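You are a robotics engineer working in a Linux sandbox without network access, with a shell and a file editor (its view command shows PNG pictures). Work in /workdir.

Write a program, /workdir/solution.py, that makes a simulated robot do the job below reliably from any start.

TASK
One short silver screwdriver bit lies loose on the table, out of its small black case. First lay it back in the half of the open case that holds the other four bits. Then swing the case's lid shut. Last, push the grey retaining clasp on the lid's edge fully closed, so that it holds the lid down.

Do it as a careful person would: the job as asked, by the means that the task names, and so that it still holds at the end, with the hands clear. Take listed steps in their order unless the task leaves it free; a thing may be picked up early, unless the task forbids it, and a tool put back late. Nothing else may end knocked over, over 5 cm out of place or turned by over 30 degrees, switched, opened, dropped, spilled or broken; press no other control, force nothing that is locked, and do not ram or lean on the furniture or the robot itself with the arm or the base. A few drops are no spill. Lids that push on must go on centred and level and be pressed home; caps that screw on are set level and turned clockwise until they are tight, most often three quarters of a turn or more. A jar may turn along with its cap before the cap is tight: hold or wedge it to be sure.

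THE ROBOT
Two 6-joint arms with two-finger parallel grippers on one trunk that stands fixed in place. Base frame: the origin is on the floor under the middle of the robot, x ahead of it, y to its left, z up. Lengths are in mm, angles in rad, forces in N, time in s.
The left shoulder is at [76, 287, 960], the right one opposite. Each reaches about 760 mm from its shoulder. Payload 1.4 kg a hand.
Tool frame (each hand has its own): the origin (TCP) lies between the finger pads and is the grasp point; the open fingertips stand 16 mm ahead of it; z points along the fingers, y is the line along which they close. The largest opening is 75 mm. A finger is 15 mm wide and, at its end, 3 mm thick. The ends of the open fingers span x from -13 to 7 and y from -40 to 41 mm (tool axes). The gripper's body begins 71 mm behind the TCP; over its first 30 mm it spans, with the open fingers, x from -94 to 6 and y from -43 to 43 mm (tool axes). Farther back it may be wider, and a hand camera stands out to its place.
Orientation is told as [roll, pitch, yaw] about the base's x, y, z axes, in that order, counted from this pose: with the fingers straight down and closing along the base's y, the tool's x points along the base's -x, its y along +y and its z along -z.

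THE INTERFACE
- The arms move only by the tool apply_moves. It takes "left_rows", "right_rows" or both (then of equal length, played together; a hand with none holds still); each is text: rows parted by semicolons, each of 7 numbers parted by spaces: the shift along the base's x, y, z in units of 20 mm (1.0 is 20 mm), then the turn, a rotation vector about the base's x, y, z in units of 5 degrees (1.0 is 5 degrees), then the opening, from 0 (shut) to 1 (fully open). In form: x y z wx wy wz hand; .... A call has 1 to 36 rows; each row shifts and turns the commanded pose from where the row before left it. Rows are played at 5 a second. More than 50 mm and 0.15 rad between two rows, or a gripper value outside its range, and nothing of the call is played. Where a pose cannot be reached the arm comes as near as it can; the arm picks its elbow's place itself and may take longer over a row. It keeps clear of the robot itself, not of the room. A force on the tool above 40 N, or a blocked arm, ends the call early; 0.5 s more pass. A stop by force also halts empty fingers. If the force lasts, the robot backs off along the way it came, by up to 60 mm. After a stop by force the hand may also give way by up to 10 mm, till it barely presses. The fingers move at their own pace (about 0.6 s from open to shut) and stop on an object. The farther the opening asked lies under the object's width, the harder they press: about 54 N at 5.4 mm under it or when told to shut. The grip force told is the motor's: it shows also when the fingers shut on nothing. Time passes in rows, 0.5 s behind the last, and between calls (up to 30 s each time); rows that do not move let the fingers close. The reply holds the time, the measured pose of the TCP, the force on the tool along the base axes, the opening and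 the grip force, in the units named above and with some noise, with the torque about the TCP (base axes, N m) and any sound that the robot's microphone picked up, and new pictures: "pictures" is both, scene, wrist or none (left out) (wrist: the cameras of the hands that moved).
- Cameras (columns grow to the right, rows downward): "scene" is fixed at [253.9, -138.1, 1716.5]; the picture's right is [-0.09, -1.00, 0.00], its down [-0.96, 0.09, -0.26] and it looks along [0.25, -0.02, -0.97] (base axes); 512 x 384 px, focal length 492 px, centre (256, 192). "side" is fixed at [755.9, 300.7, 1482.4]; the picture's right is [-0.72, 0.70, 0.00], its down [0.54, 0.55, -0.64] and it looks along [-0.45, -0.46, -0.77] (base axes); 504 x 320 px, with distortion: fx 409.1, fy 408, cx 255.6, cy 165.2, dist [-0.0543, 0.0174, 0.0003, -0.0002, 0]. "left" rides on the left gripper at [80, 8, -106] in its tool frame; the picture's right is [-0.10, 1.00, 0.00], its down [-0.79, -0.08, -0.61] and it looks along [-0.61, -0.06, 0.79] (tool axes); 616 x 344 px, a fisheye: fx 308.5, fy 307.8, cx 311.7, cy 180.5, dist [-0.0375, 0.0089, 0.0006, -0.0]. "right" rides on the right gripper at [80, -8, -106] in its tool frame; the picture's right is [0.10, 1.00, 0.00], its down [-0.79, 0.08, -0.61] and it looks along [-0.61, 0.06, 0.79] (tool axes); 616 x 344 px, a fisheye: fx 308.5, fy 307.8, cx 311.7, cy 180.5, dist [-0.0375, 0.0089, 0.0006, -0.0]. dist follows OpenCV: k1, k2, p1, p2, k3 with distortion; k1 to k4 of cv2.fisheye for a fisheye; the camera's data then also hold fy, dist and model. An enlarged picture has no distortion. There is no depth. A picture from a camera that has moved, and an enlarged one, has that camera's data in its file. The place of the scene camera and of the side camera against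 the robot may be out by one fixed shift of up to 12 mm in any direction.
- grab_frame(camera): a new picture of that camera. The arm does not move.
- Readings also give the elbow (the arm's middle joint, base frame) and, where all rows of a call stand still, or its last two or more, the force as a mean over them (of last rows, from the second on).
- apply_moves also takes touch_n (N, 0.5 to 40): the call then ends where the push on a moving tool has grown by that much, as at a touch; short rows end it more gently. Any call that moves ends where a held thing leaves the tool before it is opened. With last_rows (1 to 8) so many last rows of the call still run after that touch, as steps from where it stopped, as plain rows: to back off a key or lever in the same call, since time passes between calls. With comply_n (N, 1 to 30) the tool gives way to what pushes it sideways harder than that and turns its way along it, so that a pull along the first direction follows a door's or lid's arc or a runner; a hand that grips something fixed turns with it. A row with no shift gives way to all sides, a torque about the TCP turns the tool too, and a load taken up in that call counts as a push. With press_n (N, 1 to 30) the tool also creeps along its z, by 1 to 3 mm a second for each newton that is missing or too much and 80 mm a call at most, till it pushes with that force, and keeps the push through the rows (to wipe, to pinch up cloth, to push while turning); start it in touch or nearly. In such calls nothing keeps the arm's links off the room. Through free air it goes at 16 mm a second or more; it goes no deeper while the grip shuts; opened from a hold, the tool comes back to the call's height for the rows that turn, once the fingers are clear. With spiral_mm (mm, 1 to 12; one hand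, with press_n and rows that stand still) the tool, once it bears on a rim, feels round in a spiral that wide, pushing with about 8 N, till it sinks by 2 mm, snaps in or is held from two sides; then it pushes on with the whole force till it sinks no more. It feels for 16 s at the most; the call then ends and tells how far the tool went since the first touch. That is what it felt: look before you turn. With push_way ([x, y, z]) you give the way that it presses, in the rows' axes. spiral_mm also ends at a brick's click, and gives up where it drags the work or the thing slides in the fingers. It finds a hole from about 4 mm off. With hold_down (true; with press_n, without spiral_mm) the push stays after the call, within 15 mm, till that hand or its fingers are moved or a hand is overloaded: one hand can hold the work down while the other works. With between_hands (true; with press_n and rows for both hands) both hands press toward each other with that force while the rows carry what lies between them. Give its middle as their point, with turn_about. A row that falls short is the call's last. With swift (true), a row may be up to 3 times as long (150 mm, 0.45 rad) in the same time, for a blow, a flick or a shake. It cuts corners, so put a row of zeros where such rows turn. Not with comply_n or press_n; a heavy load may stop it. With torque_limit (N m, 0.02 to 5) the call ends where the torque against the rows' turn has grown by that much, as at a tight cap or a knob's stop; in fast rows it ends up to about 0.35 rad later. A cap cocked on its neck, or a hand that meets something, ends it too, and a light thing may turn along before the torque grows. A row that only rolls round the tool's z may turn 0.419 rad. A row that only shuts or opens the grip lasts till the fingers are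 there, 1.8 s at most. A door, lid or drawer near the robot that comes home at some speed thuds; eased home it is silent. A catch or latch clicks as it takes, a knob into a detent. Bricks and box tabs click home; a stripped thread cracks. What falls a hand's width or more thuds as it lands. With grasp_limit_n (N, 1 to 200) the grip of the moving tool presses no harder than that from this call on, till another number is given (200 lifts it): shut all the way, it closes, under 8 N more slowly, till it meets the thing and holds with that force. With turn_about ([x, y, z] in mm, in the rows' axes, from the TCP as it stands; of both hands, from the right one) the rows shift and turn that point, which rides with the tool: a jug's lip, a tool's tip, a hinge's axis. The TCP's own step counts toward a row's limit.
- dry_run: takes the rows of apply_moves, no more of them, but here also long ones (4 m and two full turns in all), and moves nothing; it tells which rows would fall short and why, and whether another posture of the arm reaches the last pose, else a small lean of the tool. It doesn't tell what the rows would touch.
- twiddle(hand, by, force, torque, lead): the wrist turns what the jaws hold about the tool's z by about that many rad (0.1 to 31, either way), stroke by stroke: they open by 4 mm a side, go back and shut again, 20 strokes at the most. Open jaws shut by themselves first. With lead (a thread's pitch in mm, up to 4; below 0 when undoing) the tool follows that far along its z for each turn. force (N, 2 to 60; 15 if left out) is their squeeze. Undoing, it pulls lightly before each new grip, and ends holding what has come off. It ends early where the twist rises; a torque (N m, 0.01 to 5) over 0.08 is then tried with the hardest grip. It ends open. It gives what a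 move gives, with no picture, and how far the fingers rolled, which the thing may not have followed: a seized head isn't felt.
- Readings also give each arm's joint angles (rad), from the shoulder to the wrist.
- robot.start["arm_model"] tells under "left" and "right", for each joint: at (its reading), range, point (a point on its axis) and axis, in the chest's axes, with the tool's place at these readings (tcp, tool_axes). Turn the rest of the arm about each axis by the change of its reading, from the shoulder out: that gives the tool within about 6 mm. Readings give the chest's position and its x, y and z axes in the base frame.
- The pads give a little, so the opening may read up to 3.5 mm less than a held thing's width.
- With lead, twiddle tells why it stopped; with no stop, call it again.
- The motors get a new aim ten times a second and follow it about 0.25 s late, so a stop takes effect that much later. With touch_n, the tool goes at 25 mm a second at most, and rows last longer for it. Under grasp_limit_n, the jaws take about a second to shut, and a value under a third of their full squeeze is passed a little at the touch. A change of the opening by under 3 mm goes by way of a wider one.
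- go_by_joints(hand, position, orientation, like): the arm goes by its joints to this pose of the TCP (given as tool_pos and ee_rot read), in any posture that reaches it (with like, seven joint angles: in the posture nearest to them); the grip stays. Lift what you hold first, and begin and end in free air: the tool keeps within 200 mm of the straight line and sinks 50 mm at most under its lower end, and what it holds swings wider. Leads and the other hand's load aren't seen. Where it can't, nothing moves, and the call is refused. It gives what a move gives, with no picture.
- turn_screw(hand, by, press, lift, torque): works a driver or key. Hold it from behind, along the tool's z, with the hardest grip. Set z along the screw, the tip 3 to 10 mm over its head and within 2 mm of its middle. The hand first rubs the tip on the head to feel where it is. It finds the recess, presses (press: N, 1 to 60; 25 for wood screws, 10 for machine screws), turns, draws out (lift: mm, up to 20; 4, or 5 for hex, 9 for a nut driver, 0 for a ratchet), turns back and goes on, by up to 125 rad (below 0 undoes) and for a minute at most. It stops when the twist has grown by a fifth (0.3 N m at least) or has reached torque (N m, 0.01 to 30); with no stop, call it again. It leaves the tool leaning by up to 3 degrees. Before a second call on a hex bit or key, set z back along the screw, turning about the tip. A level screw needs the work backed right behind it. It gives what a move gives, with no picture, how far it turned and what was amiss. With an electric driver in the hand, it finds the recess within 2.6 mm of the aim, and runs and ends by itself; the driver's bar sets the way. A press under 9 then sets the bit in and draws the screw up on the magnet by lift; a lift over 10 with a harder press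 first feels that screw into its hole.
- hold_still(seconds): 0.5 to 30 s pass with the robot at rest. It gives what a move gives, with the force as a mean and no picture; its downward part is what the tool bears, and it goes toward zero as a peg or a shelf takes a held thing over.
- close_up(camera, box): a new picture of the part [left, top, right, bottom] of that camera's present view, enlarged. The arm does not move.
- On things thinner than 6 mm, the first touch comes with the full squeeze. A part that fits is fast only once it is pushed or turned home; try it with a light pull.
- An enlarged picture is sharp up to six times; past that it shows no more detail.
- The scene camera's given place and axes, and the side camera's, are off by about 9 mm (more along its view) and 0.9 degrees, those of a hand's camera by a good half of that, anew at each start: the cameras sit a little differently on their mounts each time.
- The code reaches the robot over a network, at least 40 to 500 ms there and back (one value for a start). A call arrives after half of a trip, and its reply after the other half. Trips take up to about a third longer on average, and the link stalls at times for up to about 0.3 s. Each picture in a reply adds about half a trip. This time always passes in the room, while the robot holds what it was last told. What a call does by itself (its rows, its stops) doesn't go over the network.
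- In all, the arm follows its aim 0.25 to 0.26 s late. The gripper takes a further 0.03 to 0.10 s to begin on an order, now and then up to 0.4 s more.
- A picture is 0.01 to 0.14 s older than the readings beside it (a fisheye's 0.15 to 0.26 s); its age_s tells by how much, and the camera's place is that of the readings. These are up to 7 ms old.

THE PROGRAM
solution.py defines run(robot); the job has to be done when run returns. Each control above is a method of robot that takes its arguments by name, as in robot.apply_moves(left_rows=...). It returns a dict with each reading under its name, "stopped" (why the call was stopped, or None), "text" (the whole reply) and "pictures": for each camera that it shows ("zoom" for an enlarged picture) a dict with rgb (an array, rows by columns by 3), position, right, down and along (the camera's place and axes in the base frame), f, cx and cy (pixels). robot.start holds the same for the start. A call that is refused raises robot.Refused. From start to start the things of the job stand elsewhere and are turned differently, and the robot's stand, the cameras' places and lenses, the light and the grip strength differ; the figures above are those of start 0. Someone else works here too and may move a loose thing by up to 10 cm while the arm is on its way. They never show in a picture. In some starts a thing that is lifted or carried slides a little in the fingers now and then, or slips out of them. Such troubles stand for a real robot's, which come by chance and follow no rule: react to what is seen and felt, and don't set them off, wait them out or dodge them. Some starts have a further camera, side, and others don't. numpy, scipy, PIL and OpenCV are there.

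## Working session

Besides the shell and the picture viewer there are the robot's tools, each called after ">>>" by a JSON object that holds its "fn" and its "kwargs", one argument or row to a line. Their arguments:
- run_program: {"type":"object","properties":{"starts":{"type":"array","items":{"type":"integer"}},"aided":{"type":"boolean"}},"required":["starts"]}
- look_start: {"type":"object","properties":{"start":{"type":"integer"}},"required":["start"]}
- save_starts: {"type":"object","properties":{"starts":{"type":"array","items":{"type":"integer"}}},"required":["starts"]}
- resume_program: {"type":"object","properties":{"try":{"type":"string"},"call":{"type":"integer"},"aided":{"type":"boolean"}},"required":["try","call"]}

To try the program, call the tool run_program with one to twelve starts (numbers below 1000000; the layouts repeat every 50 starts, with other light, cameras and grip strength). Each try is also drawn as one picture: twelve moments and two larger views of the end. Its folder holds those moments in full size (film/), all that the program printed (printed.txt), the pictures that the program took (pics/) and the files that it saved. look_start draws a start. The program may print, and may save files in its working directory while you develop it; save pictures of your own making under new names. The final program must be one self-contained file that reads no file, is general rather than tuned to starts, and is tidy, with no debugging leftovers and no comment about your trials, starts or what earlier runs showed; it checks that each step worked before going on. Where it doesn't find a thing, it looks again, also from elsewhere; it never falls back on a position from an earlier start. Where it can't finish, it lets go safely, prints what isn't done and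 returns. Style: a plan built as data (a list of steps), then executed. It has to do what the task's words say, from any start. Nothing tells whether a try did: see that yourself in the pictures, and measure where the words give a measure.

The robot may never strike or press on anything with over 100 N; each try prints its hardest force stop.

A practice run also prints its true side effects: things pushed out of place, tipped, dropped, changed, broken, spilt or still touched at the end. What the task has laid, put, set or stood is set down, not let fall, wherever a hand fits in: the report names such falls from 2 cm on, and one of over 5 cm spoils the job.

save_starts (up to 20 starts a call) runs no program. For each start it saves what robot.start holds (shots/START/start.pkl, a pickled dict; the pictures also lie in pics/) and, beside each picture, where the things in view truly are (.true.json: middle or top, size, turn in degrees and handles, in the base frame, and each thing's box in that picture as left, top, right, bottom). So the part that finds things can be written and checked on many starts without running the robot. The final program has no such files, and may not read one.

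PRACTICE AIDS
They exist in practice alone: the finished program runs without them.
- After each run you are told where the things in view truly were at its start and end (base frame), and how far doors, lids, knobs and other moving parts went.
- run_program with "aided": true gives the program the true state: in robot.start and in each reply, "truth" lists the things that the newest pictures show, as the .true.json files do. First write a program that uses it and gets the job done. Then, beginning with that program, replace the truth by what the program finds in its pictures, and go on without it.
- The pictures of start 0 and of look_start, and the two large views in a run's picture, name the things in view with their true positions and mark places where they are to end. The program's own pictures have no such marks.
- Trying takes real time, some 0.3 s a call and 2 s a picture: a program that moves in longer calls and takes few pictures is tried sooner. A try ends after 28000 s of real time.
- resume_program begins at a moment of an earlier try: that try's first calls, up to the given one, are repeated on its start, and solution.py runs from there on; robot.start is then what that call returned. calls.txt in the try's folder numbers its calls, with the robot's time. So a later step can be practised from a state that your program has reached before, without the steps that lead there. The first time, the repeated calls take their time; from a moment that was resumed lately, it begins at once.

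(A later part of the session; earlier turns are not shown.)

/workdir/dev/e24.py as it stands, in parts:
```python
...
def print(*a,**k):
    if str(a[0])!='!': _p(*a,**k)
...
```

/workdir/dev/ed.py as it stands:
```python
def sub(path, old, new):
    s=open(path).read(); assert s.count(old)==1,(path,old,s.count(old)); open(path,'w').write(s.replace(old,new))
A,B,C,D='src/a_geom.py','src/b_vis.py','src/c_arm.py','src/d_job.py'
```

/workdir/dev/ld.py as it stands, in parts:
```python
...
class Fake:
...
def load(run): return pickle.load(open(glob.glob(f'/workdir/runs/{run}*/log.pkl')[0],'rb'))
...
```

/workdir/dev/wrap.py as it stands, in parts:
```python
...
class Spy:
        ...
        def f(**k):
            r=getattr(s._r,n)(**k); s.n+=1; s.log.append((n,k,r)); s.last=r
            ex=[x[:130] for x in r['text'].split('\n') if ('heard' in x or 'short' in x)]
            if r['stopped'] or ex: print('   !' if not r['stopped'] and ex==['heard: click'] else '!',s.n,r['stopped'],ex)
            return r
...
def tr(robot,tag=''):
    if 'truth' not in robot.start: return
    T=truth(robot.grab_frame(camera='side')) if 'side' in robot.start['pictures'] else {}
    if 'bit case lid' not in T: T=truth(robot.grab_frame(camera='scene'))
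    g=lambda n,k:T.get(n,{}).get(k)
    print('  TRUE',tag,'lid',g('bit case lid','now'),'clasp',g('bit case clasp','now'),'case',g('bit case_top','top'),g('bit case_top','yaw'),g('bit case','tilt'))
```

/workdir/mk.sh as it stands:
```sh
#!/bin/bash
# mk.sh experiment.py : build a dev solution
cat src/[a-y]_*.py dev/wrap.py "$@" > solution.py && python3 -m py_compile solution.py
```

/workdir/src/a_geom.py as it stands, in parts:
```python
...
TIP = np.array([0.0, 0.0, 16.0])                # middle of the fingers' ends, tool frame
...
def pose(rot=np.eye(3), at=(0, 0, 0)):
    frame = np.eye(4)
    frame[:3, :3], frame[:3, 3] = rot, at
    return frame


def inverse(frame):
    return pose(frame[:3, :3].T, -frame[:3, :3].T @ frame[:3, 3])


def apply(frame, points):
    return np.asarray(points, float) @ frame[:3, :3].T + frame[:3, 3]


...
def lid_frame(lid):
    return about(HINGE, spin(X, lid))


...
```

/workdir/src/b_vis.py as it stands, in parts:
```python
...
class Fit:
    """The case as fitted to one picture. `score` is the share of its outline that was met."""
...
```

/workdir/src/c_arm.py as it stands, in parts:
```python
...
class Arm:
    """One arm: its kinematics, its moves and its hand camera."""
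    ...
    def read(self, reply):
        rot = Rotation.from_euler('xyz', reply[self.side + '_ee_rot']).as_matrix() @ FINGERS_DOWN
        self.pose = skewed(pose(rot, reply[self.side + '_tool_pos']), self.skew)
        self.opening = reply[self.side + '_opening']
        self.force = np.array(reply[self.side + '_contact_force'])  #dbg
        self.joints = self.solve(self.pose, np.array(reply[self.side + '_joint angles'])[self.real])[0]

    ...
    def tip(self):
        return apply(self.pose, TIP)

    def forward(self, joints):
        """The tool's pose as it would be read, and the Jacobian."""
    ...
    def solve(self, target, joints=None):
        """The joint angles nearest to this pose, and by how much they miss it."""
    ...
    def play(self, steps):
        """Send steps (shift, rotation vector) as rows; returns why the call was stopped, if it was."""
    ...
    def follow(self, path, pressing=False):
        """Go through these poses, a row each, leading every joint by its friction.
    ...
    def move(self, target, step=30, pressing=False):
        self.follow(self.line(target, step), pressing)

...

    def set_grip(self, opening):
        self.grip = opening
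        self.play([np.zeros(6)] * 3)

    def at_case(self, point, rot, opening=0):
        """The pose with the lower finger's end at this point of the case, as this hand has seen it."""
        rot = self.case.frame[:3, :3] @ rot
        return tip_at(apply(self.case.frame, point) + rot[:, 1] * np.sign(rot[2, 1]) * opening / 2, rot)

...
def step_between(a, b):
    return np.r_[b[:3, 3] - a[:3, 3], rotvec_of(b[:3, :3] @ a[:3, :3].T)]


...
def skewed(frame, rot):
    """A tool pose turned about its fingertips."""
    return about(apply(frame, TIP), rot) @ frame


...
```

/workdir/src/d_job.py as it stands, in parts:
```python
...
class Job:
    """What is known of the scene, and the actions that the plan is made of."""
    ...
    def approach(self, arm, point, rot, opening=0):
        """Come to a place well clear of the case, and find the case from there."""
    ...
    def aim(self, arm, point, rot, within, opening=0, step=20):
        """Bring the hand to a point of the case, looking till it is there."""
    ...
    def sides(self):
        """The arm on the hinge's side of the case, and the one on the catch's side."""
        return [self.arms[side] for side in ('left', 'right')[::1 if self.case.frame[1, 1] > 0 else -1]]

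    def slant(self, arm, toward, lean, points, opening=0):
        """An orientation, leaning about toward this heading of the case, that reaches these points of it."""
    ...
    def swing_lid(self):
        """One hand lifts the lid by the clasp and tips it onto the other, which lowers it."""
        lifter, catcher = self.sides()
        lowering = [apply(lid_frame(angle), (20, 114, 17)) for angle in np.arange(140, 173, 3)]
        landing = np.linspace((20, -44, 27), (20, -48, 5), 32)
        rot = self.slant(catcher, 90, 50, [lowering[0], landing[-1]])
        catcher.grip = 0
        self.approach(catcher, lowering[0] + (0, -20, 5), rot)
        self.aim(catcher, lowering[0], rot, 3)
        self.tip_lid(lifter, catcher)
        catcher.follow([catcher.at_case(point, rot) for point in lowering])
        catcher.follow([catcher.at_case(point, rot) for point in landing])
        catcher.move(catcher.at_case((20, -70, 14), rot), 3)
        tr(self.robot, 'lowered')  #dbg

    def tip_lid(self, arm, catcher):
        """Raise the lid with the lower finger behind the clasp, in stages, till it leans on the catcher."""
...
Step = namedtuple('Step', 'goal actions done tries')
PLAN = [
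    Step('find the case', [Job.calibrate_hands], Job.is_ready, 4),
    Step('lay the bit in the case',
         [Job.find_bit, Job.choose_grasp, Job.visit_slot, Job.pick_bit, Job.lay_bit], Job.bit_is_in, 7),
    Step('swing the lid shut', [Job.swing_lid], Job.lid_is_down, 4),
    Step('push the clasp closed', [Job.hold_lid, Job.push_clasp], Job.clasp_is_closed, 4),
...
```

>>> {"fn": "run_program", "kwargs": {
  "starts": [143,149],
  "aided": true
}}

```text
start 143: the program ran to its end; ended at 305 s after 111 calls; force stops 0; side effects: none; picture: runs/026_start143/film.png
truly, at the start (base frame, mm): narrow slotted bit middle [405.0, -20.0, 803.0], turned -30.0 degrees; bit case top [500.0, 0.0, 803.0], turned -90.0 degrees; bit case lid middle [500.0, 69.0, 805.0], turned to -0.0 degrees (shut 180.0, open 0.0); bit case clasp middle [500.0, 114.0, 815.0], turned to -0.0 degrees (shut 90.0, open 0.0); small cross-head bit middle [485.0, 0.0, 807.0], turned -90.0 degrees; wide slotted bit middle [500.0, 0.0, 807.0], turned -90.0 degrees; bit case middle [500.0, -2.0, 809.0], turned -90.0 degrees; large cross-head bit middle [515.0, 0.0, 807.0], turned -90.0 degrees; hex bit middle [530.0, 0.0, 807.0], turned -90.0 degrees; ash test board middle [690.0, 320.0, 821.0], turned 0.0 degrees; sanding block middle [630.0, 460.0, 815.0], turned -10.0 degrees
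truly, at the end (base frame, mm): narrow slotted bit middle [405.0, -20.0, 803.0], turned -30.0 degrees; bit case top [498.0, 10.0, 803.0], turned -91.0 degrees; bit case lid middle [498.0, 10.0, 831.0], turned to 180.0 degrees (shut 180.0, open 0.0); bit case clasp middle [497.0, -30.0, 812.0], turned to 56.2 degrees (shut 90.0, open 0.0); sanding block middle [630.0, 460.0, 815.0], turned -10.0 degrees; ash test board middle [690.0, 320.0, 821.0], turned 0.0 degrees; guitar tone knob middle [670.0, -283.0, 853.0], turned to 150.0 degrees (shut 0.0, open 300.0); guitar volume knob middle [698.0, -299.0, 853.0], turned to 0.0 degrees (shut 0.0, open 300.0); pickup selector switch middle [728.0, -313.0, 858.0], turned to -28.0 degrees (shut -28.0, open 28.0); small cross-head bit middle [483.0, 10.0, 807.0], turned -91.0 degrees; wide slotted bit middle [498.0, 10.0, 807.0], turned -91.0 degrees; bit case middle [498.0, 9.0, 809.0], turned -91.0 degrees; yellow felt pad middle [720.0, 540.0, 823.0], turned -90.0 degrees; large cross-head bit middle [513.0, 10.0, 807.0], turned -91.0 degrees; hex bit middle [528.0, 10.0, 807.0], turned -91.0 degrees; large screwdriver middle [820.0, -518.0, 817.0], turned 24.0 degrees
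truly, parts that move: bit case lid turns from 180 (shut) to 0 (open) degrees: -0 at the start, -0 to 180 on the way, 180 at the end; bit case clasp turns from 90 (shut) to 0 (open) degrees: -0 at the start, -0 to 56.2 on the way, 56.2 at the end; guitar tone knob turns from 0 (shut) to 300 (open) degrees: 150 at the start, 150 to 150 on the way, 150 at the end; guitar volume knob turns from 0 (shut) to 300 (open) degrees: 0 at the start, 0 to 0 on the way, 0 at the end; pickup selector switch turns from -28 (shut) to 28 (open) degrees: -28 at the start, -28 to -28 on the way, -28 at the end
R v32 T166 -181 -179 
R v10 T168 -181 -179 
R v18 T167 -179 -179 
R v72 -181 -180 -179 
R h8 -180 -181 -179 
R h16 -180 -179 -179 
R h30 -180 -179 -179 
Done: the bit is in the case, the lid is shut and the clasp is closed.

start 149: the program ran to its end; ended at 287 s after 111 calls; force stops 0; side effects: bit case was pushed out of place; picture: runs/026_start149/film.png
truly, at the start (base frame, mm): narrow slotted bit middle [569.0, -161.0, 803.0], turned -159.0 degrees; bit case top [550.0, 0.0, 803.0], turned -90.0 degrees; bit case lid middle [550.0, 69.0, 805.0], turned to -0.0 degrees (shut 180.0, open 0.0); bit case clasp middle [550.0, 114.0, 815.0], turned to -0.0 degrees (shut 90.0, open 0.0); small cross-head bit middle [535.0, 0.0, 807.0], turned -90.0 degrees; wide slotted bit middle [550.0, 0.0, 807.0], turned -90.0 degrees; bit case middle [550.0, -2.0, 809.0], turned -90.0 degrees; large cross-head bit middle [565.0, 0.0, 807.0], turned -90.0 degrees; hex bit middle [580.0, 0.0, 807.0], turned -90.0 degrees
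truly, at the end (base frame, mm): narrow slotted bit middle [569.0, -161.0, 803.0], turned -159.0 degrees; bit case top [540.0, 51.0, 803.0], turned -85.0 degrees; bit case lid middle [540.0, 51.0, 831.0], turned to 180.0 degrees (shut 180.0, open 0.0); bit case clasp middle [544.0, 10.0, 812.0], turned to 53.2 degrees (shut 90.0, open 0.0); sanding block middle [680.0, 460.0, 815.0], turned -10.0 degrees; small cross-head bit middle [524.0, 50.0, 807.0], turned -85.0 degrees; wide slotted bit middle [540.0, 51.0, 807.0], turned -85.0 degrees; bit case middle [540.0, 49.0, 809.0], turned -85.0 degrees; ash test board middle [740.0, 320.0, 821.0], turned 0.0 degrees; large cross-head bit middle [555.0, 52.0, 807.0], turned -85.0 degrees; guitar tone knob middle [720.0, -283.0, 853.0], turned to 150.0 degrees (shut 0.0, open 300.0); hex bit middle [571.0, 54.0, 807.0], turned -84.0 degrees; guitar volume knob middle [748.0, -299.0, 853.0], turned to 0.0 degrees (shut 0.0, open 300.0); pickup selector switch middle [777.0, -313.0, 858.0], turned to -28.0 degrees (shut -28.0, open 28.0); yellow felt pad middle [770.0, 540.0, 823.0], turned -90.0 degrees
truly, parts that move: bit case lid turns from 180 (shut) to 0 (open) degrees: -0 at the start, -0 to 180 on the way, 180 at the end; bit case clasp turns from 90 (shut) to 0 (open) degrees: -0 at the start, -0 to 53.2 on the way, 53.2 at the end; guitar tone knob turns from 0 (shut) to 300 (open) degrees: 150 at the start, 150 to 150 on the way, 150 at the end; guitar volume knob turns from 0 (shut) to 300 (open) degrees: 0 at the start, 0 to 0 on the way, 0 at the end; pickup selector switch turns from -28 (shut) to 28 (open) degrees: -28 at the start, -28 to -28 on the way, -28 at the end
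R v32 T167 -172 -171 
R v10 T169 T172 T172 
R v18 T171 T170 T171 
R v72 T167 T170 T170 
R h8 T171 -172 -175 
R h16 -172 T172 -179 
R h30 -172 T173 -178 
Done: the bit is in the case, the lid is shut and the clasp is closed.
```

```bash
cd /workdir && cat > dev/e25.py <<'E'
L=lambda a,b,n:list(np.linspace((20,*a),(20,*b),n))
def swing(self):
    lifter, catcher = self.sides()
    lowering = [apply(lid_frame(angle), (20, 114, 17)) for angle in np.arange(140, 173, 3)]
    rot = self.slant(catcher, 90, 50, [lowering[0], (20,-48,5)])
    catcher.grip = 0
    self.approach(catcher, lowering[0] + (0, -20, 5), rot)
    self.aim(catcher, lowering[0], rot, 3)
    self.tip_lid(lifter, catcher)
    go=lambda P:catcher.follow([catcher.at_case(point, rot) for point in P])
    go(lowering)
    for p in L((-44,27),(-48,5),24):
        catcher.heard=''; go([p]); tr(self.robot,'%s %s'%(apply(inverse(catcher.case.frame),catcher.tip),catcher.heard))
    catcher.move(catcher.at_case((20, -70, 14), rot), 3)
PLAN[:]=[PLAN[0],Step('lid',[swing],Job.lid_is_down,1)]
E
./mk.sh dev/e25.py
```

```text
(no output)
```

>>> {"fn": "run_program", "kwargs": {
  "starts": [143,149],
  "aided": true
}}

```text
start 143: the program ran to its end; ended at 105 s after 96 calls; force stops 0; side effects: none; picture: runs/027_start143/film.png
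truly, at the start (base frame, mm): narrow slotted bit middle [405.0, -20.0, 803.0], turned -30.0 degrees; bit case top [500.0, 0.0, 803.0], turned -90.0 degrees; bit case lid middle [500.0, 69.0, 805.0], turned to -0.0 degrees (shut 180.0, open 0.0); bit case clasp middle [500.0, 114.0, 815.0], turned to -0.0 degrees (shut 90.0, open 0.0); small cross-head bit middle [485.0, 0.0, 807.0], turned -90.0 degrees; wide slotted bit middle [500.0, 0.0, 807.0], turned -90.0 degrees; bit case middle [500.0, -2.0, 809.0], turned -90.0 degrees; large cross-head bit middle [515.0, 0.0, 807.0], turned -90.0 degrees; hex bit middle [530.0, 0.0, 807.0], turned -90.0 degrees; ash test board middle [690.0, 320.0, 821.0], turned 0.0 degrees; sanding block middle [630.0, 460.0, 815.0], turned -10.0 degrees
truly, at the end (base frame, mm): narrow slotted bit middle [405.0, -20.0, 803.0], turned -30.0 degrees; bit case top [502.0, 5.0, 803.0], turned -87.0 degrees; bit case lid middle [502.0, 5.0, 831.0], turned to 180.0 degrees (shut 180.0, open 0.0); bit case clasp middle [504.0, -40.0, 821.0], turned to 0.0 degrees (shut 90.0, open 0.0); sanding block middle [630.0, 460.0, 815.0], turned -10.0 degrees; ash test board middle [690.0, 320.0, 821.0], turned 0.0 degrees; guitar tone knob middle [670.0, -283.0, 853.0], turned to 150.0 degrees (shut 0.0, open 300.0); guitar volume knob middle [698.0, -299.0, 853.0], turned to 0.0 degrees (shut 0.0, open 300.0); pickup selector switch middle [728.0, -313.0, 858.0], turned to -28.0 degrees (shut -28.0, open 28.0); small cross-head bit middle [487.0, 4.0, 807.0], turned -88.0 degrees; wide slotted bit middle [502.0, 5.0, 807.0], turned -87.0 degrees; yellow felt pad middle [720.0, 540.0, 823.0], turned -90.0 degrees; bit case middle [502.0, 3.0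, 809.0], turned -87.0 degrees; large cross-head bit middle [517.0, 5.0, 807.0], turned -87.0 degrees; hex bit middle [532.0, 6.0, 807.0], turned -87.0 degrees; large screwdriver middle [820.0, -518.0, 817.0], turned 24.0 degrees
truly, parts that move: bit case lid turns from 180 (shut) to 0 (open) degrees: -0 at the start, -0 to 180 on the way, 180 at the end; bit case clasp turns from 90 (shut) to 0 (open) degrees: -0 at the start, -0 to 4.3 on the way, 0 at the end; guitar tone knob turns from 0 (shut) to 300 (open) degrees: 150 at the start, 150 to 150 on the way, 150 at the end; guitar volume knob turns from 0 (shut) to 300 (open) degrees: 0 at the start, 0 to 0 on the way, 0 at the end; pickup selector switch turns from -28 (shut) to 28 (open) degrees: -28 at the start, -28 to -28 on the way, -28 at the end
! 69 None ['heard: thud']
Done: the bit is in the case, the lid is shut and the clasp is closed.

start 149: the program ran to its end; ended at 80 s after 84 calls; force stops 0; side effects: none; picture: runs/027_start149/film.png
truly, at the start (base frame, mm): narrow slotted bit middle [569.0, -161.0, 803.0], turned -159.0 degrees; bit case top [550.0, 0.0, 803.0], turned -90.0 degrees; bit case lid middle [550.0, 69.0, 805.0], turned to -0.0 degrees (shut 180.0, open 0.0); bit case clasp middle [550.0, 114.0, 815.0], turned to -0.0 degrees (shut 90.0, open 0.0); small cross-head bit middle [535.0, 0.0, 807.0], turned -90.0 degrees; wide slotted bit middle [550.0, 0.0, 807.0], turned -90.0 degrees; bit case middle [550.0, -2.0, 809.0], turned -90.0 degrees; large cross-head bit middle [565.0, 0.0, 807.0], turned -90.0 degrees; hex bit middle [580.0, 0.0, 807.0], turned -90.0 degrees
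truly, at the end (base frame, mm): narrow slotted bit middle [569.0, -161.0, 803.0], turned -159.0 degrees; bit case top [551.0, 4.0, 803.0], turned -89.0 degrees; bit case lid middle [551.0, 4.0, 831.0], turned to 180.0 degrees (shut 180.0, open 0.0); bit case clasp middle [552.0, -41.0, 821.0], turned to 0.0 degrees (shut 90.0, open 0.0); sanding block middle [680.0, 460.0, 815.0], turned -10.0 degrees; ash test board middle [740.0, 320.0, 821.0], turned 0.0 degrees; guitar tone knob middle [720.0, -283.0, 853.0], turned to 150.0 degrees (shut 0.0, open 300.0); guitar volume knob middle [748.0, -299.0, 853.0], turned to 0.0 degrees (shut 0.0, open 300.0); small cross-head bit middle [536.0, 3.0, 807.0], turned -89.0 degrees; wide slotted bit middle [551.0, 4.0, 807.0], turned -89.0 degrees; bit case middle [551.0, 2.0, 809.0], turned -89.0 degrees; large cross-head bit middle [566.0, 4.0, 807.0], turned -89.0 degrees; hex bit middle [581.0, 4.0, 807.0], turned -89.0 degrees; pickup selector switch middle [777.0, -313.0, 858.0], turned to -28.0 degrees (shut -28.0, open 28.0); yellow felt pad middle [770.0, 540.0, 823.0], turned -90.0 degrees
truly, parts that move: bit case lid turns from 180 (shut) to 0 (open) degrees: -0 at the start, -0 to 180 on the way, 180 at the end; bit case clasp turns from 90 (shut) to 0 (open) degrees: -0 at the start, -0 to 3.1 on the way, 0 at the end; guitar tone knob turns from 0 (shut) to 300 (open) degrees: 150 at the start, 150 to 150 on the way, 150 at the end; guitar volume knob turns from 0 (shut) to 300 (open) degrees: 0 at the start, 0 to 0 on the way, 0 at the end; pickup selector switch turns from -28 (shut) to 28 (open) degrees: -28 at the start, -28 to -28 on the way, -28 at the end
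! 55 None ['heard: thud']
Done: the bit is in the case, the lid is shut and the clasp is closed.
```

```bash
cd /workdir && for d in runs/027*; do grep 'TRUE \[' $d/dbg.txt | sed 's/ case .*//; s/TRUE//' ; echo; done
```

```text
   [ 19.4 -45.1  25.4]  lid 170.8 clasp -0.0
   [ 18.9 -44.3  25.3]  lid 170.8 clasp -0.0
   [ 18.9 -44.3  25.2]  lid 170.8 clasp -0.0
   [ 20.4 -44.4  25.8]  lid 170.7 clasp -0.0
   [ 19.2 -45.5  22.3]  lid 173.1 clasp -0.0
   [ 18.2 -44.2  20.9]  lid 174.0 clasp -0.0
   [ 21.2 -44.8  21.1]  lid 174.0 clasp -0.0
   [ 20.6 -44.8  20.9]  lid 174.5 clasp -0.0
   [ 19.2 -45.3  20.1]  lid 175.3 clasp -0.0
   [ 17.5 -45.8  15.4]  lid 178.5 clasp -0.0
   [ 17.2 -45.9  15.8]  lid 178.4 clasp -0.0
   [ 18.6 -45.9  16.9]  lid 177.9 clasp -0.0
   [ 20.6 -45.9  16.7]  lid 178.4 clasp -0.0
   [ 19.2 -46.1  13.1] heard: thud lid 180.0 clasp 0.0
   [ 19.4 -46.6  13. ]  lid 180.0 clasp 0.0
   [ 19.5 -46.7  12.9]  lid 180.0 clasp 0.0
   [ 19.6 -46.7  13. ]  lid 180.0 clasp 0.0
   [ 22.9 -45.9  13.7]  lid 180.0 clasp 0.0
   [ 20.3 -47.3  10.8]  lid 180.0 clasp 0.0
   [ 21.7 -47.3   7.1]  lid 180.0 clasp 0.0
   [ 20.6 -48.6   5.7]  lid 180.0 clasp 0.0
   [ 19.4 -47.6   6.3]  lid 180.0 clasp 0.0
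   [ 19.3 -47.4   6.9]  lid 180.0 clasp 0.0
   [ 23.  -48.    8.7]  lid 180.0 clasp 0.0

   [ 19.6 -43.5  26.9]  lid 169.4 clasp 0.2
   [ 20.1 -44.9  25.7]  lid 169.9 clasp 0.2
   [ 19.4 -42.8  25.5]  lid 170.2 clasp 0.2
   [ 20.2 -44.4  26.2]  lid 169.8 clasp 0.0
   [ 19.7 -45.1  22.9]  lid 172.1 clasp -0.0
   [ 19.4 -44.6  22.1]  lid 172.6 clasp -0.0
   [ 21.7 -45.   21.6]  lid 173.1 clasp -0.0
   [ 20.8 -45.   19.5]  lid 175.1 clasp -0.0
   [ 18.2 -45.4  17. ]  lid 177.0 clasp -0.0
   [ 20.1 -45.4  22.2]  lid 174.5 clasp -0.0
   [ 20.5 -46.2  18.8]  lid 176.6 clasp -0.0
   [ 20.2 -46.2  15.5]  lid 178.6 clasp -0.0
   [ 20.2 -46.4  13.4] heard: thud lid 180.0 clasp 0.0
   [ 19.9 -46.   13. ]  lid 180.0 clasp 0.0
   [ 19.3 -46.6  14.9]  lid 179.4 clasp -0.0
   [ 19.5 -46.1  13.7]  lid 180.0 clasp 0.0
   [ 19.4 -46.4  13.3]  lid 180.0 clasp 0.0
   [ 21.6 -45.8  12.2]  lid 180.0 clasp 0.0
   [ 17.1 -47.2   7.1]  lid 180.0 clasp 0.0
   [ 19.9 -46.9  10.1]  lid 180.0 clasp 0.0
   [ 19.7 -47.5   7.2]  lid 180.0 clasp 0.0
   [ 20.3 -47.2   8.1]  lid 180.0 clasp 0.0
   [ 20.  -47.6   6.2]  lid 180.0 clasp 0.0
   [ 18.5 -48.2   2.7]  lid 180.0 clasp 0.0
```

```bash
cd /workdir && cat > dev/t46.py <<'E'
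exec(open('dev/ld.py').read())
import builtins
for s in (0,7,19):
  st=pickle.load(open(f'shots/{s}/start.pkl','rb'))
  job=Job(Fake(st)); arm=job.arms['right']
  for x,y in product((450,500,550),(-50,0,50)):
    arm.case=Fit(pose(at=(x,y,800)),0,0)
    lowering = [apply(lid_frame(angle), (20, 114, 17)) for angle in np.arange(140, 173, 3)]
    p=print; print=lambda *a,**k:None
    rot=job.slant(arm,90,50,[lowering[0],(20,-48,5)]); print=p
    T=arm.at_case((20,-40,18),rot); q=arm.solve(T)[0]; f,J=arm.forward(q)
    v=J[:3]+np.cross(J[3:].T,f[:3,:3]@TIP).T
    print(s,x,y,'dir',np.round(rot[:,2]*10),'q',np.round(q*57.3),'j3',v[:,3],'j4',v[:,4],'j5',v[:,5])
  break
print(np.degrees(arm.range).T)
E
python3 dev/t46.py
```

```text
0 450 -50 dir [ 0.  8. -6.] q [ 9. 51. 81. 38. 41. 14.] j3 [-187.7  -29.2    8.7] j4 [  42.8 -106.  -142.4] j5 [ 0.  28.3 33.7]
0 450 0 dir [ 0.  8. -6.] q [15. 51. 81. 31. 42. 22.] j3 [-181.6  -48.2  -14.9] j4 [  69.6  -95.4 -139.8] j5 [ 0.  28.3 33.7]
0 450 50 dir [ 0.  8. -6.] q [21. 53. 77. 27. 44. 30.] j3 [-173.6  -65.2  -36.5] j4 [  92.   -84.2 -134.8] j5 [ 0.  28.3 33.7]
0 500 -50 dir [ 0.  8. -6.] q [ 8. 63. 57. 50. 41. 12.] j3 [-188.3  -26.4   12.2] j4 [  38.8 -107.3 -142.4] j5 [ 0.  28.3 33.7]
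0 500 0 dir [ 0.  8. -6.] q [13. 64. 57. 44. 42. 20.] j3 [-183.3  -43.8   -9.4] j4 [  63.6  -98.1 -140.7] j5 [ 0.  28.3 33.7]
0 500 50 dir [ 1.  8. -6.] q [19. 61. 63. 30. 45. 34.] j3 [-174.   -59.2  -48.1] j4 [  95.9  -86.3 -131.1] j5 [ 2.5 28.2 33.7]
0 550 -50 dir [ 2.  7. -6.] q [ 7. 61. 62. 33. 45. 32.] j3 [-183.3  -22.7  -41.9] j4 [  72.9 -103.6 -133.2] j5 [ 7.3 27.3 33.7]
0 550 0 dir [ 2.  7. -6.] q [12. 63. 60. 29. 47. 39.] j3 [-177.7  -39.2  -60.9] j4 [  92.5  -97.2 -126.4] j5 [ 7.3 27.3 33.7]
0 550 50 dir [ 3.  7. -6.] q [18. 61. 64. 18. 53. 51.] j3 [-168.1  -54.7  -95.1] j4 [ 115.8  -93.6 -110.5] j5 [ 9.7 26.6 33.7]
[[-148.  -88.    2.  -88.    2. -118.]
 [ 173.  118.  175.   88.  178.  118.]]
```

```bash
cd /workdir && cp -r src /tmp/src_025 && python3 - <<'E'
exec(open('dev/ed.py').read())
sub(C,"""    def set_grip(self, opening):
""",'''    def dip(self, depth):
        """Lower the fingertips slowly by one joint of the wrist, as the big joints move in jerks."""
        def bent(change):
            return skewed(self.forward(self.joints + change)[0], self.skew)

        falls = np.array([self.tip[2] - apply(bent(change), TIP)[2] for change in 0.01 * np.eye(6)])
        joint = 3 + np.abs(falls[3:]).argmax()
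        self.follow([bent(0.01 * np.eye(6)[joint] * fall / falls[joint]) for fall in np.arange(0.4, depth, 0.4)])

    def set_grip(self, opening):
''')
sub(D,"""        lowering = [apply(lid_frame(angle), (20, 114, 17)) for angle in np.arange(140, 173, 3)]
        landing = np.linspace((20, -44, 27), (20, -48, 5), 32)
        rot = self.slant(catcher, 90, 50, [lowering[0], landing[-1]])
""","""        lowering = [apply(lid_frame(angle), (20, 114, 17)) for angle in range(140, 165, 3)]
        lowering += list(np.linspace(lowering[-1], (16, -40, 19), 9)[1:])
        rot = self.slant(catcher, 90, 50, [lowering[0], (20, -48, 5)])
""")
sub(D,"""        catcher.follow([catcher.at_case(point, rot) for point in landing])
""","""        tr(self.robot, 'before dip %s' % apply(inverse(catcher.case.frame), catcher.tip))  #dbg
        catcher.dip(12)
        tr(self.robot, 'after dip %s' % apply(inverse(catcher.case.frame), catcher.tip))  #dbg
""")
E
cat > dev/e26.py <<'E'
PLAN[:]=[PLAN[0],PLAN[2]]
E
./mk.sh dev/e26.py
```

```text
(no output)
```

>>> {"fn": "run_program", "kwargs": {
  "starts": [143,149,7,146,144],
  "aided": true
}}

```text
start 143: the program ran to its end; ended at 75 s after 44 calls; force stops 0; side effects: none; picture: runs/028_start143/film.png
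truly, at the start (base frame, mm): narrow slotted bit middle [405.0, -20.0, 803.0], turned -30.0 degrees; bit case top [500.0, 0.0, 803.0], turned -90.0 degrees; bit case lid middle [500.0, 69.0, 805.0], turned to -0.0 degrees (shut 180.0, open 0.0); bit case clasp middle [500.0, 114.0, 815.0], turned to -0.0 degrees (shut 90.0, open 0.0); small cross-head bit middle [485.0, 0.0, 807.0], turned -90.0 degrees; wide slotted bit middle [500.0, 0.0, 807.0], turned -90.0 degrees; bit case middle [500.0, -2.0, 809.0], turned -90.0 degrees; large cross-head bit middle [515.0, 0.0, 807.0], turned -90.0 degrees; hex bit middle [530.0, 0.0, 807.0], turned -90.0 degrees; ash test board middle [690.0, 320.0, 821.0], turned 0.0 degrees; sanding block middle [630.0, 460.0, 815.0], turned -10.0 degrees
truly, at the end (base frame, mm): narrow slotted bit middle [405.0, -20.0, 803.0], turned -30.0 degrees; bit case top [499.0, 3.0, 803.0], turned -90.0 degrees; bit case lid middle [499.0, 3.0, 831.0], turned to 180.0 degrees (shut 180.0, open 0.0); bit case clasp middle [499.0, -42.0, 821.0], turned to 3.0 degrees (shut 90.0, open 0.0); sanding block middle [630.0, 460.0, 815.0], turned -10.0 degrees; ash test board middle [690.0, 320.0, 821.0], turned 0.0 degrees; guitar tone knob middle [670.0, -283.0, 853.0], turned to 150.0 degrees (shut 0.0, open 300.0); guitar volume knob middle [698.0, -299.0, 853.0], turned to 0.0 degrees (shut 0.0, open 300.0); pickup selector switch middle [728.0, -313.0, 858.0], turned to -28.0 degrees (shut -28.0, open 28.0); small cross-head bit middle [484.0, 3.0, 807.0], turned -90.0 degrees; wide slotted bit middle [499.0, 3.0, 807.0], turned -90.0 degrees; yellow felt pad middle [720.0, 540.0, 823.0], turned -90.0 degrees; bit case middle [499.0, 1.0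, 809.0], turned -90.0 degrees; large cross-head bit middle [514.0, 3.0, 807.0], turned -90.0 degrees; hex bit middle [529.0, 3.0, 807.0], turned -90.0 degrees; large screwdriver middle [820.0, -518.0, 817.0], turned 24.0 degrees
truly, parts that move: bit case lid turns from 180 (shut) to 0 (open) degrees: -0 at the start, -0 to 180 on the way, 180 at the end; bit case clasp turns from 90 (shut) to 0 (open) degrees: -0 at the start, -0 to 8.3 on the way, 3 at the end; guitar tone knob turns from 0 (shut) to 300 (open) degrees: 150 at the start, 150 to 150 on the way, 150 at the end; guitar volume knob turns from 0 (shut) to 300 (open) degrees: 0 at the start, 0 to 0 on the way, 0 at the end; pickup selector switch turns from -28 (shut) to 28 (open) degrees: -28 at the start, -28 to -28 on the way, -28 at the end
! 36 None ['heard: thud']
Done: the bit is in the case, the lid is shut and the clasp is closed.

start 149: the program ran to its end; ended at 64 s after 38 calls; force stops 0; side effects: none; picture: runs/028_start149/film.png
truly, at the start (base frame, mm): narrow slotted bit middle [569.0, -161.0, 803.0], turned -159.0 degrees; bit case top [550.0, 0.0, 803.0], turned -90.0 degrees; bit case lid middle [550.0, 69.0, 805.0], turned to -0.0 degrees (shut 180.0, open 0.0); bit case clasp middle [550.0, 114.0, 815.0], turned to -0.0 degrees (shut 90.0, open 0.0); small cross-head bit middle [535.0, 0.0, 807.0], turned -90.0 degrees; wide slotted bit middle [550.0, 0.0, 807.0], turned -90.0 degrees; bit case middle [550.0, -2.0, 809.0], turned -90.0 degrees; large cross-head bit middle [565.0, 0.0, 807.0], turned -90.0 degrees; hex bit middle [580.0, 0.0, 807.0], turned -90.0 degrees
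truly, at the end (base frame, mm): narrow slotted bit middle [569.0, -161.0, 803.0], turned -159.0 degrees; bit case top [549.0, 4.0, 803.0], turned -91.0 degrees; bit case lid middle [549.0, 4.0, 831.0], turned to 180.0 degrees (shut 180.0, open 0.0); bit case clasp middle [548.0, -41.0, 821.0], turned to 0.9 degrees (shut 90.0, open 0.0); sanding block middle [680.0, 460.0, 815.0], turned -10.0 degrees; ash test board middle [740.0, 320.0, 821.0], turned 0.0 degrees; guitar tone knob middle [720.0, -283.0, 853.0], turned to 150.0 degrees (shut 0.0, open 300.0); guitar volume knob middle [748.0, -299.0, 853.0], turned to 0.0 degrees (shut 0.0, open 300.0); small cross-head bit middle [534.0, 5.0, 807.0], turned -91.0 degrees; wide slotted bit middle [549.0, 4.0, 807.0], turned -91.0 degrees; bit case middle [549.0, 3.0, 809.0], turned -91.0 degrees; large cross-head bit middle [564.0, 4.0, 807.0], turned -91.0 degrees; hex bit middle [579.0, 4.0, 807.0], turned -91.0 degrees; pickup selector switch middle [777.0, -313.0, 858.0], turned to -28.0 degrees (shut -28.0, open 28.0); yellow felt pad middle [770.0, 540.0, 823.0], turned -90.0 degrees
truly, parts that move: bit case lid turns from 180 (shut) to 0 (open) degrees: -0 at the start, -0 to 180 on the way, 180 at the end; bit case clasp turns from 90 (shut) to 0 (open) degrees: -0 at the start, -0 to 6.3 on the way, 0.9 at the end; guitar tone knob turns from 0 (shut) to 300 (open) degrees: 150 at the start, 150 to 150 on the way, 150 at the end; guitar volume knob turns from 0 (shut) to 300 (open) degrees: 0 at the start, 0 to 0 on the way, 0 at the end; pickup selector switch turns from -28 (shut) to 28 (open) degrees: -28 at the start, -28 to -28 on the way, -28 at the end
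! 30 None ['heard: thud']
Done: the bit is in the case, the lid is shut and the clasp is closed.

start 7: the program ran to its end; ended at 65 s after 38 calls; force stops 0; side effects: none; picture: runs/028_start7/film.png
truly, at the start (base frame, mm): narrow slotted bit middle [410.0, -292.0, 803.0], turned -160.0 degrees; bit case top [450.0, -50.0, 803.0], turned -90.0 degrees; bit case lid middle [450.0, 19.0, 805.0], turned to -0.0 degrees (shut 180.0, open 0.0); bit case clasp middle [450.0, 64.0, 815.0], turned to -0.0 degrees (shut 90.0, open 0.0); small cross-head bit middle [435.0, -50.0, 807.0], turned -90.0 degrees; wide slotted bit middle [450.0, -50.0, 807.0], turned -90.0 degrees; bit case middle [450.0, -52.0, 809.0], turned -90.0 degrees; large cross-head bit middle [465.0, -50.0, 807.0], turned -90.0 degrees; hex bit middle [480.0, -50.0, 807.0], turned -90.0 degrees; guitar tone knob middle [620.0, -333.0, 853.0], turned to 150.0 degrees (shut 0.0, open 300.0); guitar volume knob middle [648.0, -349.0, 853.0], turned to 0.0 degrees (shut 0.0, open 300.0)
truly, at the end (base frame, mm): narrow slotted bit middle [410.0, -292.0, 803.0], turned -160.0 degrees; bit case top [448.0, -49.0, 803.0], turned -89.0 degrees; bit case lid middle [448.0, -49.0, 831.0], turned to 180.0 degrees (shut 180.0, open 0.0); bit case clasp middle [449.0, -94.0, 821.0], turned to 1.5 degrees (shut 90.0, open 0.0); sanding block middle [580.0, 410.0, 815.0], turned -10.0 degrees; guitar tone knob middle [620.0, -333.0, 853.0], turned to 150.0 degrees (shut 0.0, open 300.0); ash test board middle [640.0, 270.0, 821.0], turned 0.0 degrees; guitar volume knob middle [648.0, -349.0, 853.0], turned to 0.0 degrees (shut 0.0, open 300.0); pickup selector switch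 middle [677.0, -363.0, 858.0], turned to -28.0 degrees (shut -28.0, open 28.0); yellow felt pad middle [670.0, 490.0, 823.0], turned -90.0 degrees; white felt pad middle [750.0, 400.0, 823.0], turned -90.0 degrees; bit case middle [448.0, -51.0, 809.0], turned -89.0 degrees; small cross-head bit middle [433.0, -49.0, 807.0], turned -89.0 degrees; wide slotted bit middle [448.0, -49.0, 807.0], turned -89.0 degrees; large cross-head bit middle [463.0, -48.0, 807.0], turned -89.0 degrees; hex bit middle [478.0, -48.0, 807.0], turned -89.0 degrees
truly, parts that move: bit case lid turns from 180 (shut) to 0 (open) degrees: -0 at the start, -0 to 180 on the way, 180 at the end; bit case clasp turns from 90 (shut) to 0 (open) degrees: -0 at the start, -0 to 7.5 on the way, 1.5 at the end; guitar tone knob turns from 0 (shut) to 300 (open) degrees: 150 at the start, 150 to 150 on the way, 150 at the end; guitar volume knob turns from 0 (shut) to 300 (open) degrees: 0 at the start, 0 to 0 on the way, 0 at the end; pickup selector switch turns from -28 (shut) to 28 (open) degrees: -28 at the start, -28 to -28 on the way, -28 at the end
! 30 None ['heard: thud']
Done: the bit is in the case, the lid is shut and the clasp is closed.

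start 146: the program ran to its end; ended at 65 s after 47 calls; force stops 0; side effects: none; picture: runs/028_start146/film.png
truly, at the start (base frame, mm): narrow slotted bit middle [400.0, -31.0, 803.0], turned 116.0 degrees; bit case top [500.0, 50.0, 803.0], turned -90.0 degrees; bit case lid middle [500.0, 119.0, 805.0], turned to -0.0 degrees (shut 180.0, open 0.0); bit case clasp middle [500.0, 164.0, 815.0], turned to -0.0 degrees (shut 90.0, open 0.0); small cross-head bit middle [485.0, 50.0, 807.0], turned -90.0 degrees; wide slotted bit middle [500.0, 50.0, 807.0], turned -90.0 degrees; bit case middle [500.0, 48.0, 809.0], turned -90.0 degrees; large cross-head bit middle [515.0, 50.0, 807.0], turned -90.0 degrees; hex bit middle [530.0, 50.0, 807.0], turned -90.0 degrees; guitar tone knob middle [670.0, -233.0, 853.0], turned to 150.0 degrees (shut 0.0, open 300.0)
truly, at the end (base frame, mm): narrow slotted bit middle [400.0, -31.0, 803.0], turned 116.0 degrees; bit case top [499.0, 54.0, 803.0], turned -90.0 degrees; bit case lid middle [499.0, 54.0, 831.0], turned to 180.0 degrees (shut 180.0, open 0.0); bit case clasp middle [499.0, 9.0, 821.0], turned to 0.0 degrees (shut 90.0, open 0.0); sanding block middle [630.0, 510.0, 815.0], turned -10.0 degrees; ash test board middle [690.0, 370.0, 821.0], turned 0.0 degrees; bit case middle [499.0, 52.0, 809.0], turned -90.0 degrees; guitar tone knob middle [670.0, -233.0, 853.0], turned to 150.0 degrees (shut 0.0, open 300.0); guitar volume knob middle [698.0, -249.0, 853.0], turned to 0.0 degrees (shut 0.0, open 300.0); pickup selector switch middle [727.0, -263.0, 858.0], turned to -28.0 degrees (shut -28.0, open 28.0); yellow felt pad middle [720.0, 590.0, 823.0], turned -90.0 degrees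; large screwdriver middle [820.0, -468.0, 817.0], turned 24.0 degrees
truly, parts that move: bit case lid turns from 180 (shut) to 0 (open) degrees: -0 at the start, -0 to 180 on the way, 180 at the end; bit case clasp turns from 90 (shut) to 0 (open) degrees: -0 at the start, -0 to 3.4 on the way, 0 at the end; guitar tone knob turns from 0 (shut) to 300 (open) degrees: 150 at the start, 150 to 150 on the way, 150 at the end; guitar volume knob turns from 0 (shut) to 300 (open) degrees: 0 at the start, 0 to 0 on the way, 0 at the end; pickup selector switch turns from -28 (shut) to 28 (open) degrees: -28 at the start, -28 to -28 on the way, -28 at the end
! 39 None ['heard: thud']
Done: the bit is in the case, the lid is shut and the clasp is closed.

start 144: the program ran to its end; ended at 90 s after 44 calls; force stops 0; side effects: none; picture: runs/028_start144/film.png
truly, at the start (base frame, mm): narrow slotted bit middle [419.0, -116.0, 803.0], turned -59.0 degrees; bit case top [500.0, -50.0, 803.0], turned -90.0 degrees; bit case lid middle [500.0, 19.0, 805.0], turned to -0.0 degrees (shut 180.0, open 0.0); bit case clasp middle [500.0, 64.0, 815.0], turned to -0.0 degrees (shut 90.0, open 0.0); small cross-head bit middle [485.0, -50.0, 807.0], turned -90.0 degrees; wide slotted bit middle [500.0, -50.0, 807.0], turned -90.0 degrees; bit case middle [500.0, -52.0, 809.0], turned -90.0 degrees; large cross-head bit middle [515.0, -50.0, 807.0], turned -90.0 degrees; hex bit middle [530.0, -50.0, 807.0], turned -90.0 degrees; ash test board middle [690.0, 270.0, 821.0], turned 0.0 degrees; guitar tone knob middle [670.0, -333.0, 853.0], turned to 150.0 degrees (shut 0.0, open 300.0)
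truly, at the end (base frame, mm): narrow slotted bit middle [419.0, -116.0, 803.0], turned -59.0 degrees; bit case top [499.0, -47.0, 803.0], turned -90.0 degrees; bit case lid middle [499.0, -47.0, 831.0], turned to 180.0 degrees (shut 180.0, open 0.0); bit case clasp middle [499.0, -92.0, 821.0], turned to 0.0 degrees (shut 90.0, open 0.0); sanding block middle [630.0, 410.0, 815.0], turned -10.0 degrees; guitar tone knob middle [670.0, -333.0, 853.0], turned to 150.0 degrees (shut 0.0, open 300.0); ash test board middle [690.0, 270.0, 821.0], turned 0.0 degrees; guitar volume knob middle [698.0, -349.0, 853.0], turned to 0.0 degrees (shut 0.0, open 300.0); pickup selector switch middle [727.0, -363.0, 858.0], turned to -28.0 degrees (shut -28.0, open 28.0); yellow felt pad middle [720.0, 490.0, 823.0], turned -90.0 degrees; small cross-head bit middle [483.0, -47.0, 807.0], turned -90.0 degrees; bit case middle [499.0, -49.0, 809.0], turned -90.0 degrees; white felt pad middle [800.0, 400.0, 823.0], turned -90.0 degrees
truly, parts that move: bit case lid turns from 180 (shut) to 0 (open) degrees: -0 at the start, -0 to 180 on the way, 180 at the end; bit case clasp turns from 90 (shut) to 0 (open) degrees: -0 at the start, -0 to 4.6 on the way, 0 at the end; guitar tone knob turns from 0 (shut) to 300 (open) degrees: 150 at the start, 150 to 150 on the way, 150 at the end; guitar volume knob turns from 0 (shut) to 300 (open) degrees: 0 at the start, 0 to 0 on the way, 0 at the end; pickup selector switch turns from -28 (shut) to 28 (open) degrees: -28 at the start, -28 to -28 on the way, -28 at the end
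! 36 None ['heard: thud']
Done: the bit is in the case, the lid is shut and the clasp is closed.
```

```bash
cd /workdir && for d in runs/028*; do echo $d; grep -E 'TRUE (stage 128|before|after|lowered)|^!' $d/dbg.txt | sed 's/TRUE//' ; done
```

```text
runs/028_start143
   stage 128 lid 136.3 clasp 6.8 case [500.0, -2.0, 803.0] -90.0 0
   before dip [ 15.6 -41.9  14.7] lid 176.4 clasp 4.4 case [499.0, 2.0, 803.0] -90.0 0
! 36 None ['heard: thud']
   after dip [ 21.4 -48.5   4.1] lid 180.0 clasp 3.0 case [499.0, 3.0, 803.0] -90.0 0
   lowered lid 180.0 clasp 3.0 case [499.0, 3.0, 803.0] -90.0 0
runs/028_start144
   stage 128 lid 135.5 clasp 3.2 case [500.0, -52.0, 803.0] -89.0 0
   before dip [ 16.  -41.2  16.2] lid 173.8 clasp 2.1 case [499.0, -47.0, 803.0] -90.0 0
! 36 None ['heard: thud']
   after dip [ 17.6 -48.2   4.3] lid 180.0 clasp 0.0 case [499.0, -47.0, 803.0] -90.0 0
   lowered lid 180.0 clasp 0.0 case [499.0, -47.0, 803.0] -90.0 0
runs/028_start146
   stage 128 lid 138.7 clasp 1.3 case [500.0, 50.0, 803.0] -90.0 0
   before dip [ 17.  -40.9  19.9] lid 172.4 clasp -0.0 case [499.0, 54.0, 803.0] -90.0 0
! 39 None ['heard: thud']
   after dip [ 21.3 -47.9   1.8] lid 180.0 clasp 0.0 case [499.0, 54.0, 803.0] -90.0 0
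   lowered lid 180.0 clasp 0.0 case [499.0, 54.0, 803.0] -90.0 0
runs/028_start149
   stage 128 lid 137.6 clasp 4.6 case [550.0, 0.0, 803.0] -90.0 0
   before dip [ 15.1 -39.6  19.5] lid 172.4 clasp 3.0 case [549.0, 4.0, 803.0] -91.0 0
! 30 None ['heard: thud']
   after dip [ 22.1 -47.2   3.7] lid 180.0 clasp 0.9 case [549.0, 4.0, 803.0] -91.0 0
   lowered lid 180.0 clasp 0.9 case [549.0, 4.0, 803.0] -91.0 0
runs/028_start7
   stage 128 lid 136.7 clasp 5.8 case [450.0, -54.0, 803.0] -90.0 0
   before dip [ 15.4 -40.3  17.9] lid 172.8 clasp 4.2 case [449.0, -49.0, 803.0] -89.0 0
! 30 None ['heard: thud']
   after dip [ 15.1 -47.4   4.6] lid 180.0 clasp 1.5 case [448.0, -49.0, 803.0] -89.0 0
   lowered lid 180.0 clasp 1.5 case [448.0, -49.0, 803.0] -89.0 0
```

```bash
cd /workdir && cat > dev/e27.py <<'E'
PLAN[:]=[PLAN[0],PLAN[2]]
def dip(self,depth):
    aim=self.joints+self.lag; q0=self.joints.copy(); e=np.eye(6)[4]*0.002
    for k in range(14):
        steps=[]
        for _ in range(3):
            steps.append(step_between(self.forward(aim)[0],self.forward(aim+e)[0])); aim=aim+e
        self.heard=''; self.play(steps)
        tr(self.robot,'D %s %s %s'%(apply(inverse(self.case.frame),self.tip),np.round((self.joints-q0)*1000),self.heard))
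Arm.dip=dip
E
./mk.sh dev/e27.py
```

```text
(no output)
```

>>> {"fn": "run_program", "kwargs": {
  "starts": [149],
  "aided": true
}}

```text
start 149: the program ran to its end; ended at 81 s after 71 calls; force stops 0; side effects: none; picture: runs/029_start149/film.png
truly, at the start (base frame, mm): narrow slotted bit middle [569.0, -161.0, 803.0], turned -159.0 degrees; bit case top [550.0, 0.0, 803.0], turned -90.0 degrees; bit case lid middle [550.0, 69.0, 805.0], turned to -0.0 degrees (shut 180.0, open 0.0); bit case clasp middle [550.0, 114.0, 815.0], turned to -0.0 degrees (shut 90.0, open 0.0); small cross-head bit middle [535.0, 0.0, 807.0], turned -90.0 degrees; wide slotted bit middle [550.0, 0.0, 807.0], turned -90.0 degrees; bit case middle [550.0, -2.0, 809.0], turned -90.0 degrees; large cross-head bit middle [565.0, 0.0, 807.0], turned -90.0 degrees; hex bit middle [580.0, 0.0, 807.0], turned -90.0 degrees
truly, at the end (base frame, mm): narrow slotted bit middle [569.0, -161.0, 803.0], turned -159.0 degrees; bit case top [549.0, 5.0, 803.0], turned -90.0 degrees; bit case lid middle [549.0, 5.0, 831.0], turned to 180.0 degrees (shut 180.0, open 0.0); bit case clasp middle [549.0, -41.0, 821.0], turned to 0.0 degrees (shut 90.0, open 0.0); sanding block middle [680.0, 460.0, 815.0], turned -10.0 degrees; ash test board middle [740.0, 320.0, 821.0], turned 0.0 degrees; guitar tone knob middle [720.0, -283.0, 853.0], turned to 150.0 degrees (shut 0.0, open 300.0); guitar volume knob middle [748.0, -299.0, 853.0], turned to 0.0 degrees (shut 0.0, open 300.0); small cross-head bit middle [534.0, 5.0, 807.0], turned -90.0 degrees; wide slotted bit middle [549.0, 5.0, 807.0], turned -90.0 degrees; bit case middle [549.0, 3.0, 809.0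], turned -90.0 degrees; large cross-head bit middle [564.0, 5.0, 807.0], turned -90.0 degrees; hex bit middle [579.0, 5.0, 807.0], turned -90.0 degrees; pickup selector switch middle [777.0, -313.0, 858.0], turned to -28.0 degrees (shut -28.0, open 28.0); yellow felt pad middle [770.0, 540.0, 823.0], turned -90.0 degrees
truly, parts that move: bit case lid turns from 180 (shut) to 0 (open) degrees: -0 at the start, -0 to 180 on the way, 180 at the end; bit case clasp turns from 90 (shut) to 0 (open) degrees: -0 at the start, -0 to 3.4 on the way, 0 at the end; guitar tone knob turns from 0 (shut) to 300 (open) degrees: 150 at the start, 150 to 150 on the way, 150 at the end; guitar volume knob turns from 0 (shut) to 300 (open) degrees: 0 at the start, 0 to 0 on the way, 0 at the end; pickup selector switch turns from -28 (shut) to 28 (open) degrees: -28 at the start, -28 to -28 on the way, -28 at the end
! 48 None ['heard: thud']
Done: the bit is in the case, the lid is shut and the clasp is closed.
```

```bash
cd /workdir && for d in runs/029*; do grep -E 'TRUE (before|D )' $d/dbg.txt | sed 's/ case .*//; s/TRUE//' ; done
```

```text
   before dip [ 16.2 -40.2  20. ] lid 173.4 clasp -0.0
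   D [ 15.9 -39.9  18.6] [ 1.  1.  3. -3.  2.  3.]  lid 174.2 clasp -0.0
   D [ 16.  -40.1  18.5] [ 1.  2.  2. -3.  2.  2.]  lid 174.3 clasp -0.0
   D [ 15.2 -40.7  16.1] [ 1.  3.  6. -3.  6.  1.]  lid 175.9 clasp -0.0
   D [ 15.3 -40.9  16. ] [ 0.  2.  9. -7.  6.  3.]  lid 176.1 clasp -0.0
   D [ 16.1 -42.   13.8] [ 1. 10. -7. 12. 18.  1.]  lid 178.2 clasp -0.0
   D [ 16.2 -42.5  13.3] [ 0. 11. -8. 13. 20.  1.]  lid 178.8 clasp -0.0
   D [ 15.8 -42.7  10.4] [ 1. 12.  0.  4. 24.  2.] heard: thud lid 180.0 clasp 0.0
   D [ 16.5 -43.5  10.5] [-0. 11.  1.  3. 27.  1.]  lid 180.0 clasp 0.0
   D [ 17.7 -44.3   9.2] [ 0. 11. -2.  6. 40.  1.]  lid 180.0 clasp 0.0
   D [ 17.9 -44.9   9. ] [-1. 11. -2.  5. 40.  1.]  lid 180.0 clasp 0.0
   D [ 18.8 -45.1   9.2] [  1.  14. -13.  18.  49.  -1.]  lid 180.0 clasp 0.0
   D [ 20.6 -45.7   9.5] [ -0.  12. -10.   9.  54.   3.]  lid 180.0 clasp 0.0
   D [ 19.9 -46.7   8.1] [ -0.  14. -15.  21.  60.  -1.]  lid 180.0 clasp 0.0
   D [ 21.3 -47.3   6.8] [-1. 13. -9.  9. 67.  2.]  lid 180.0 clasp 0.0
```

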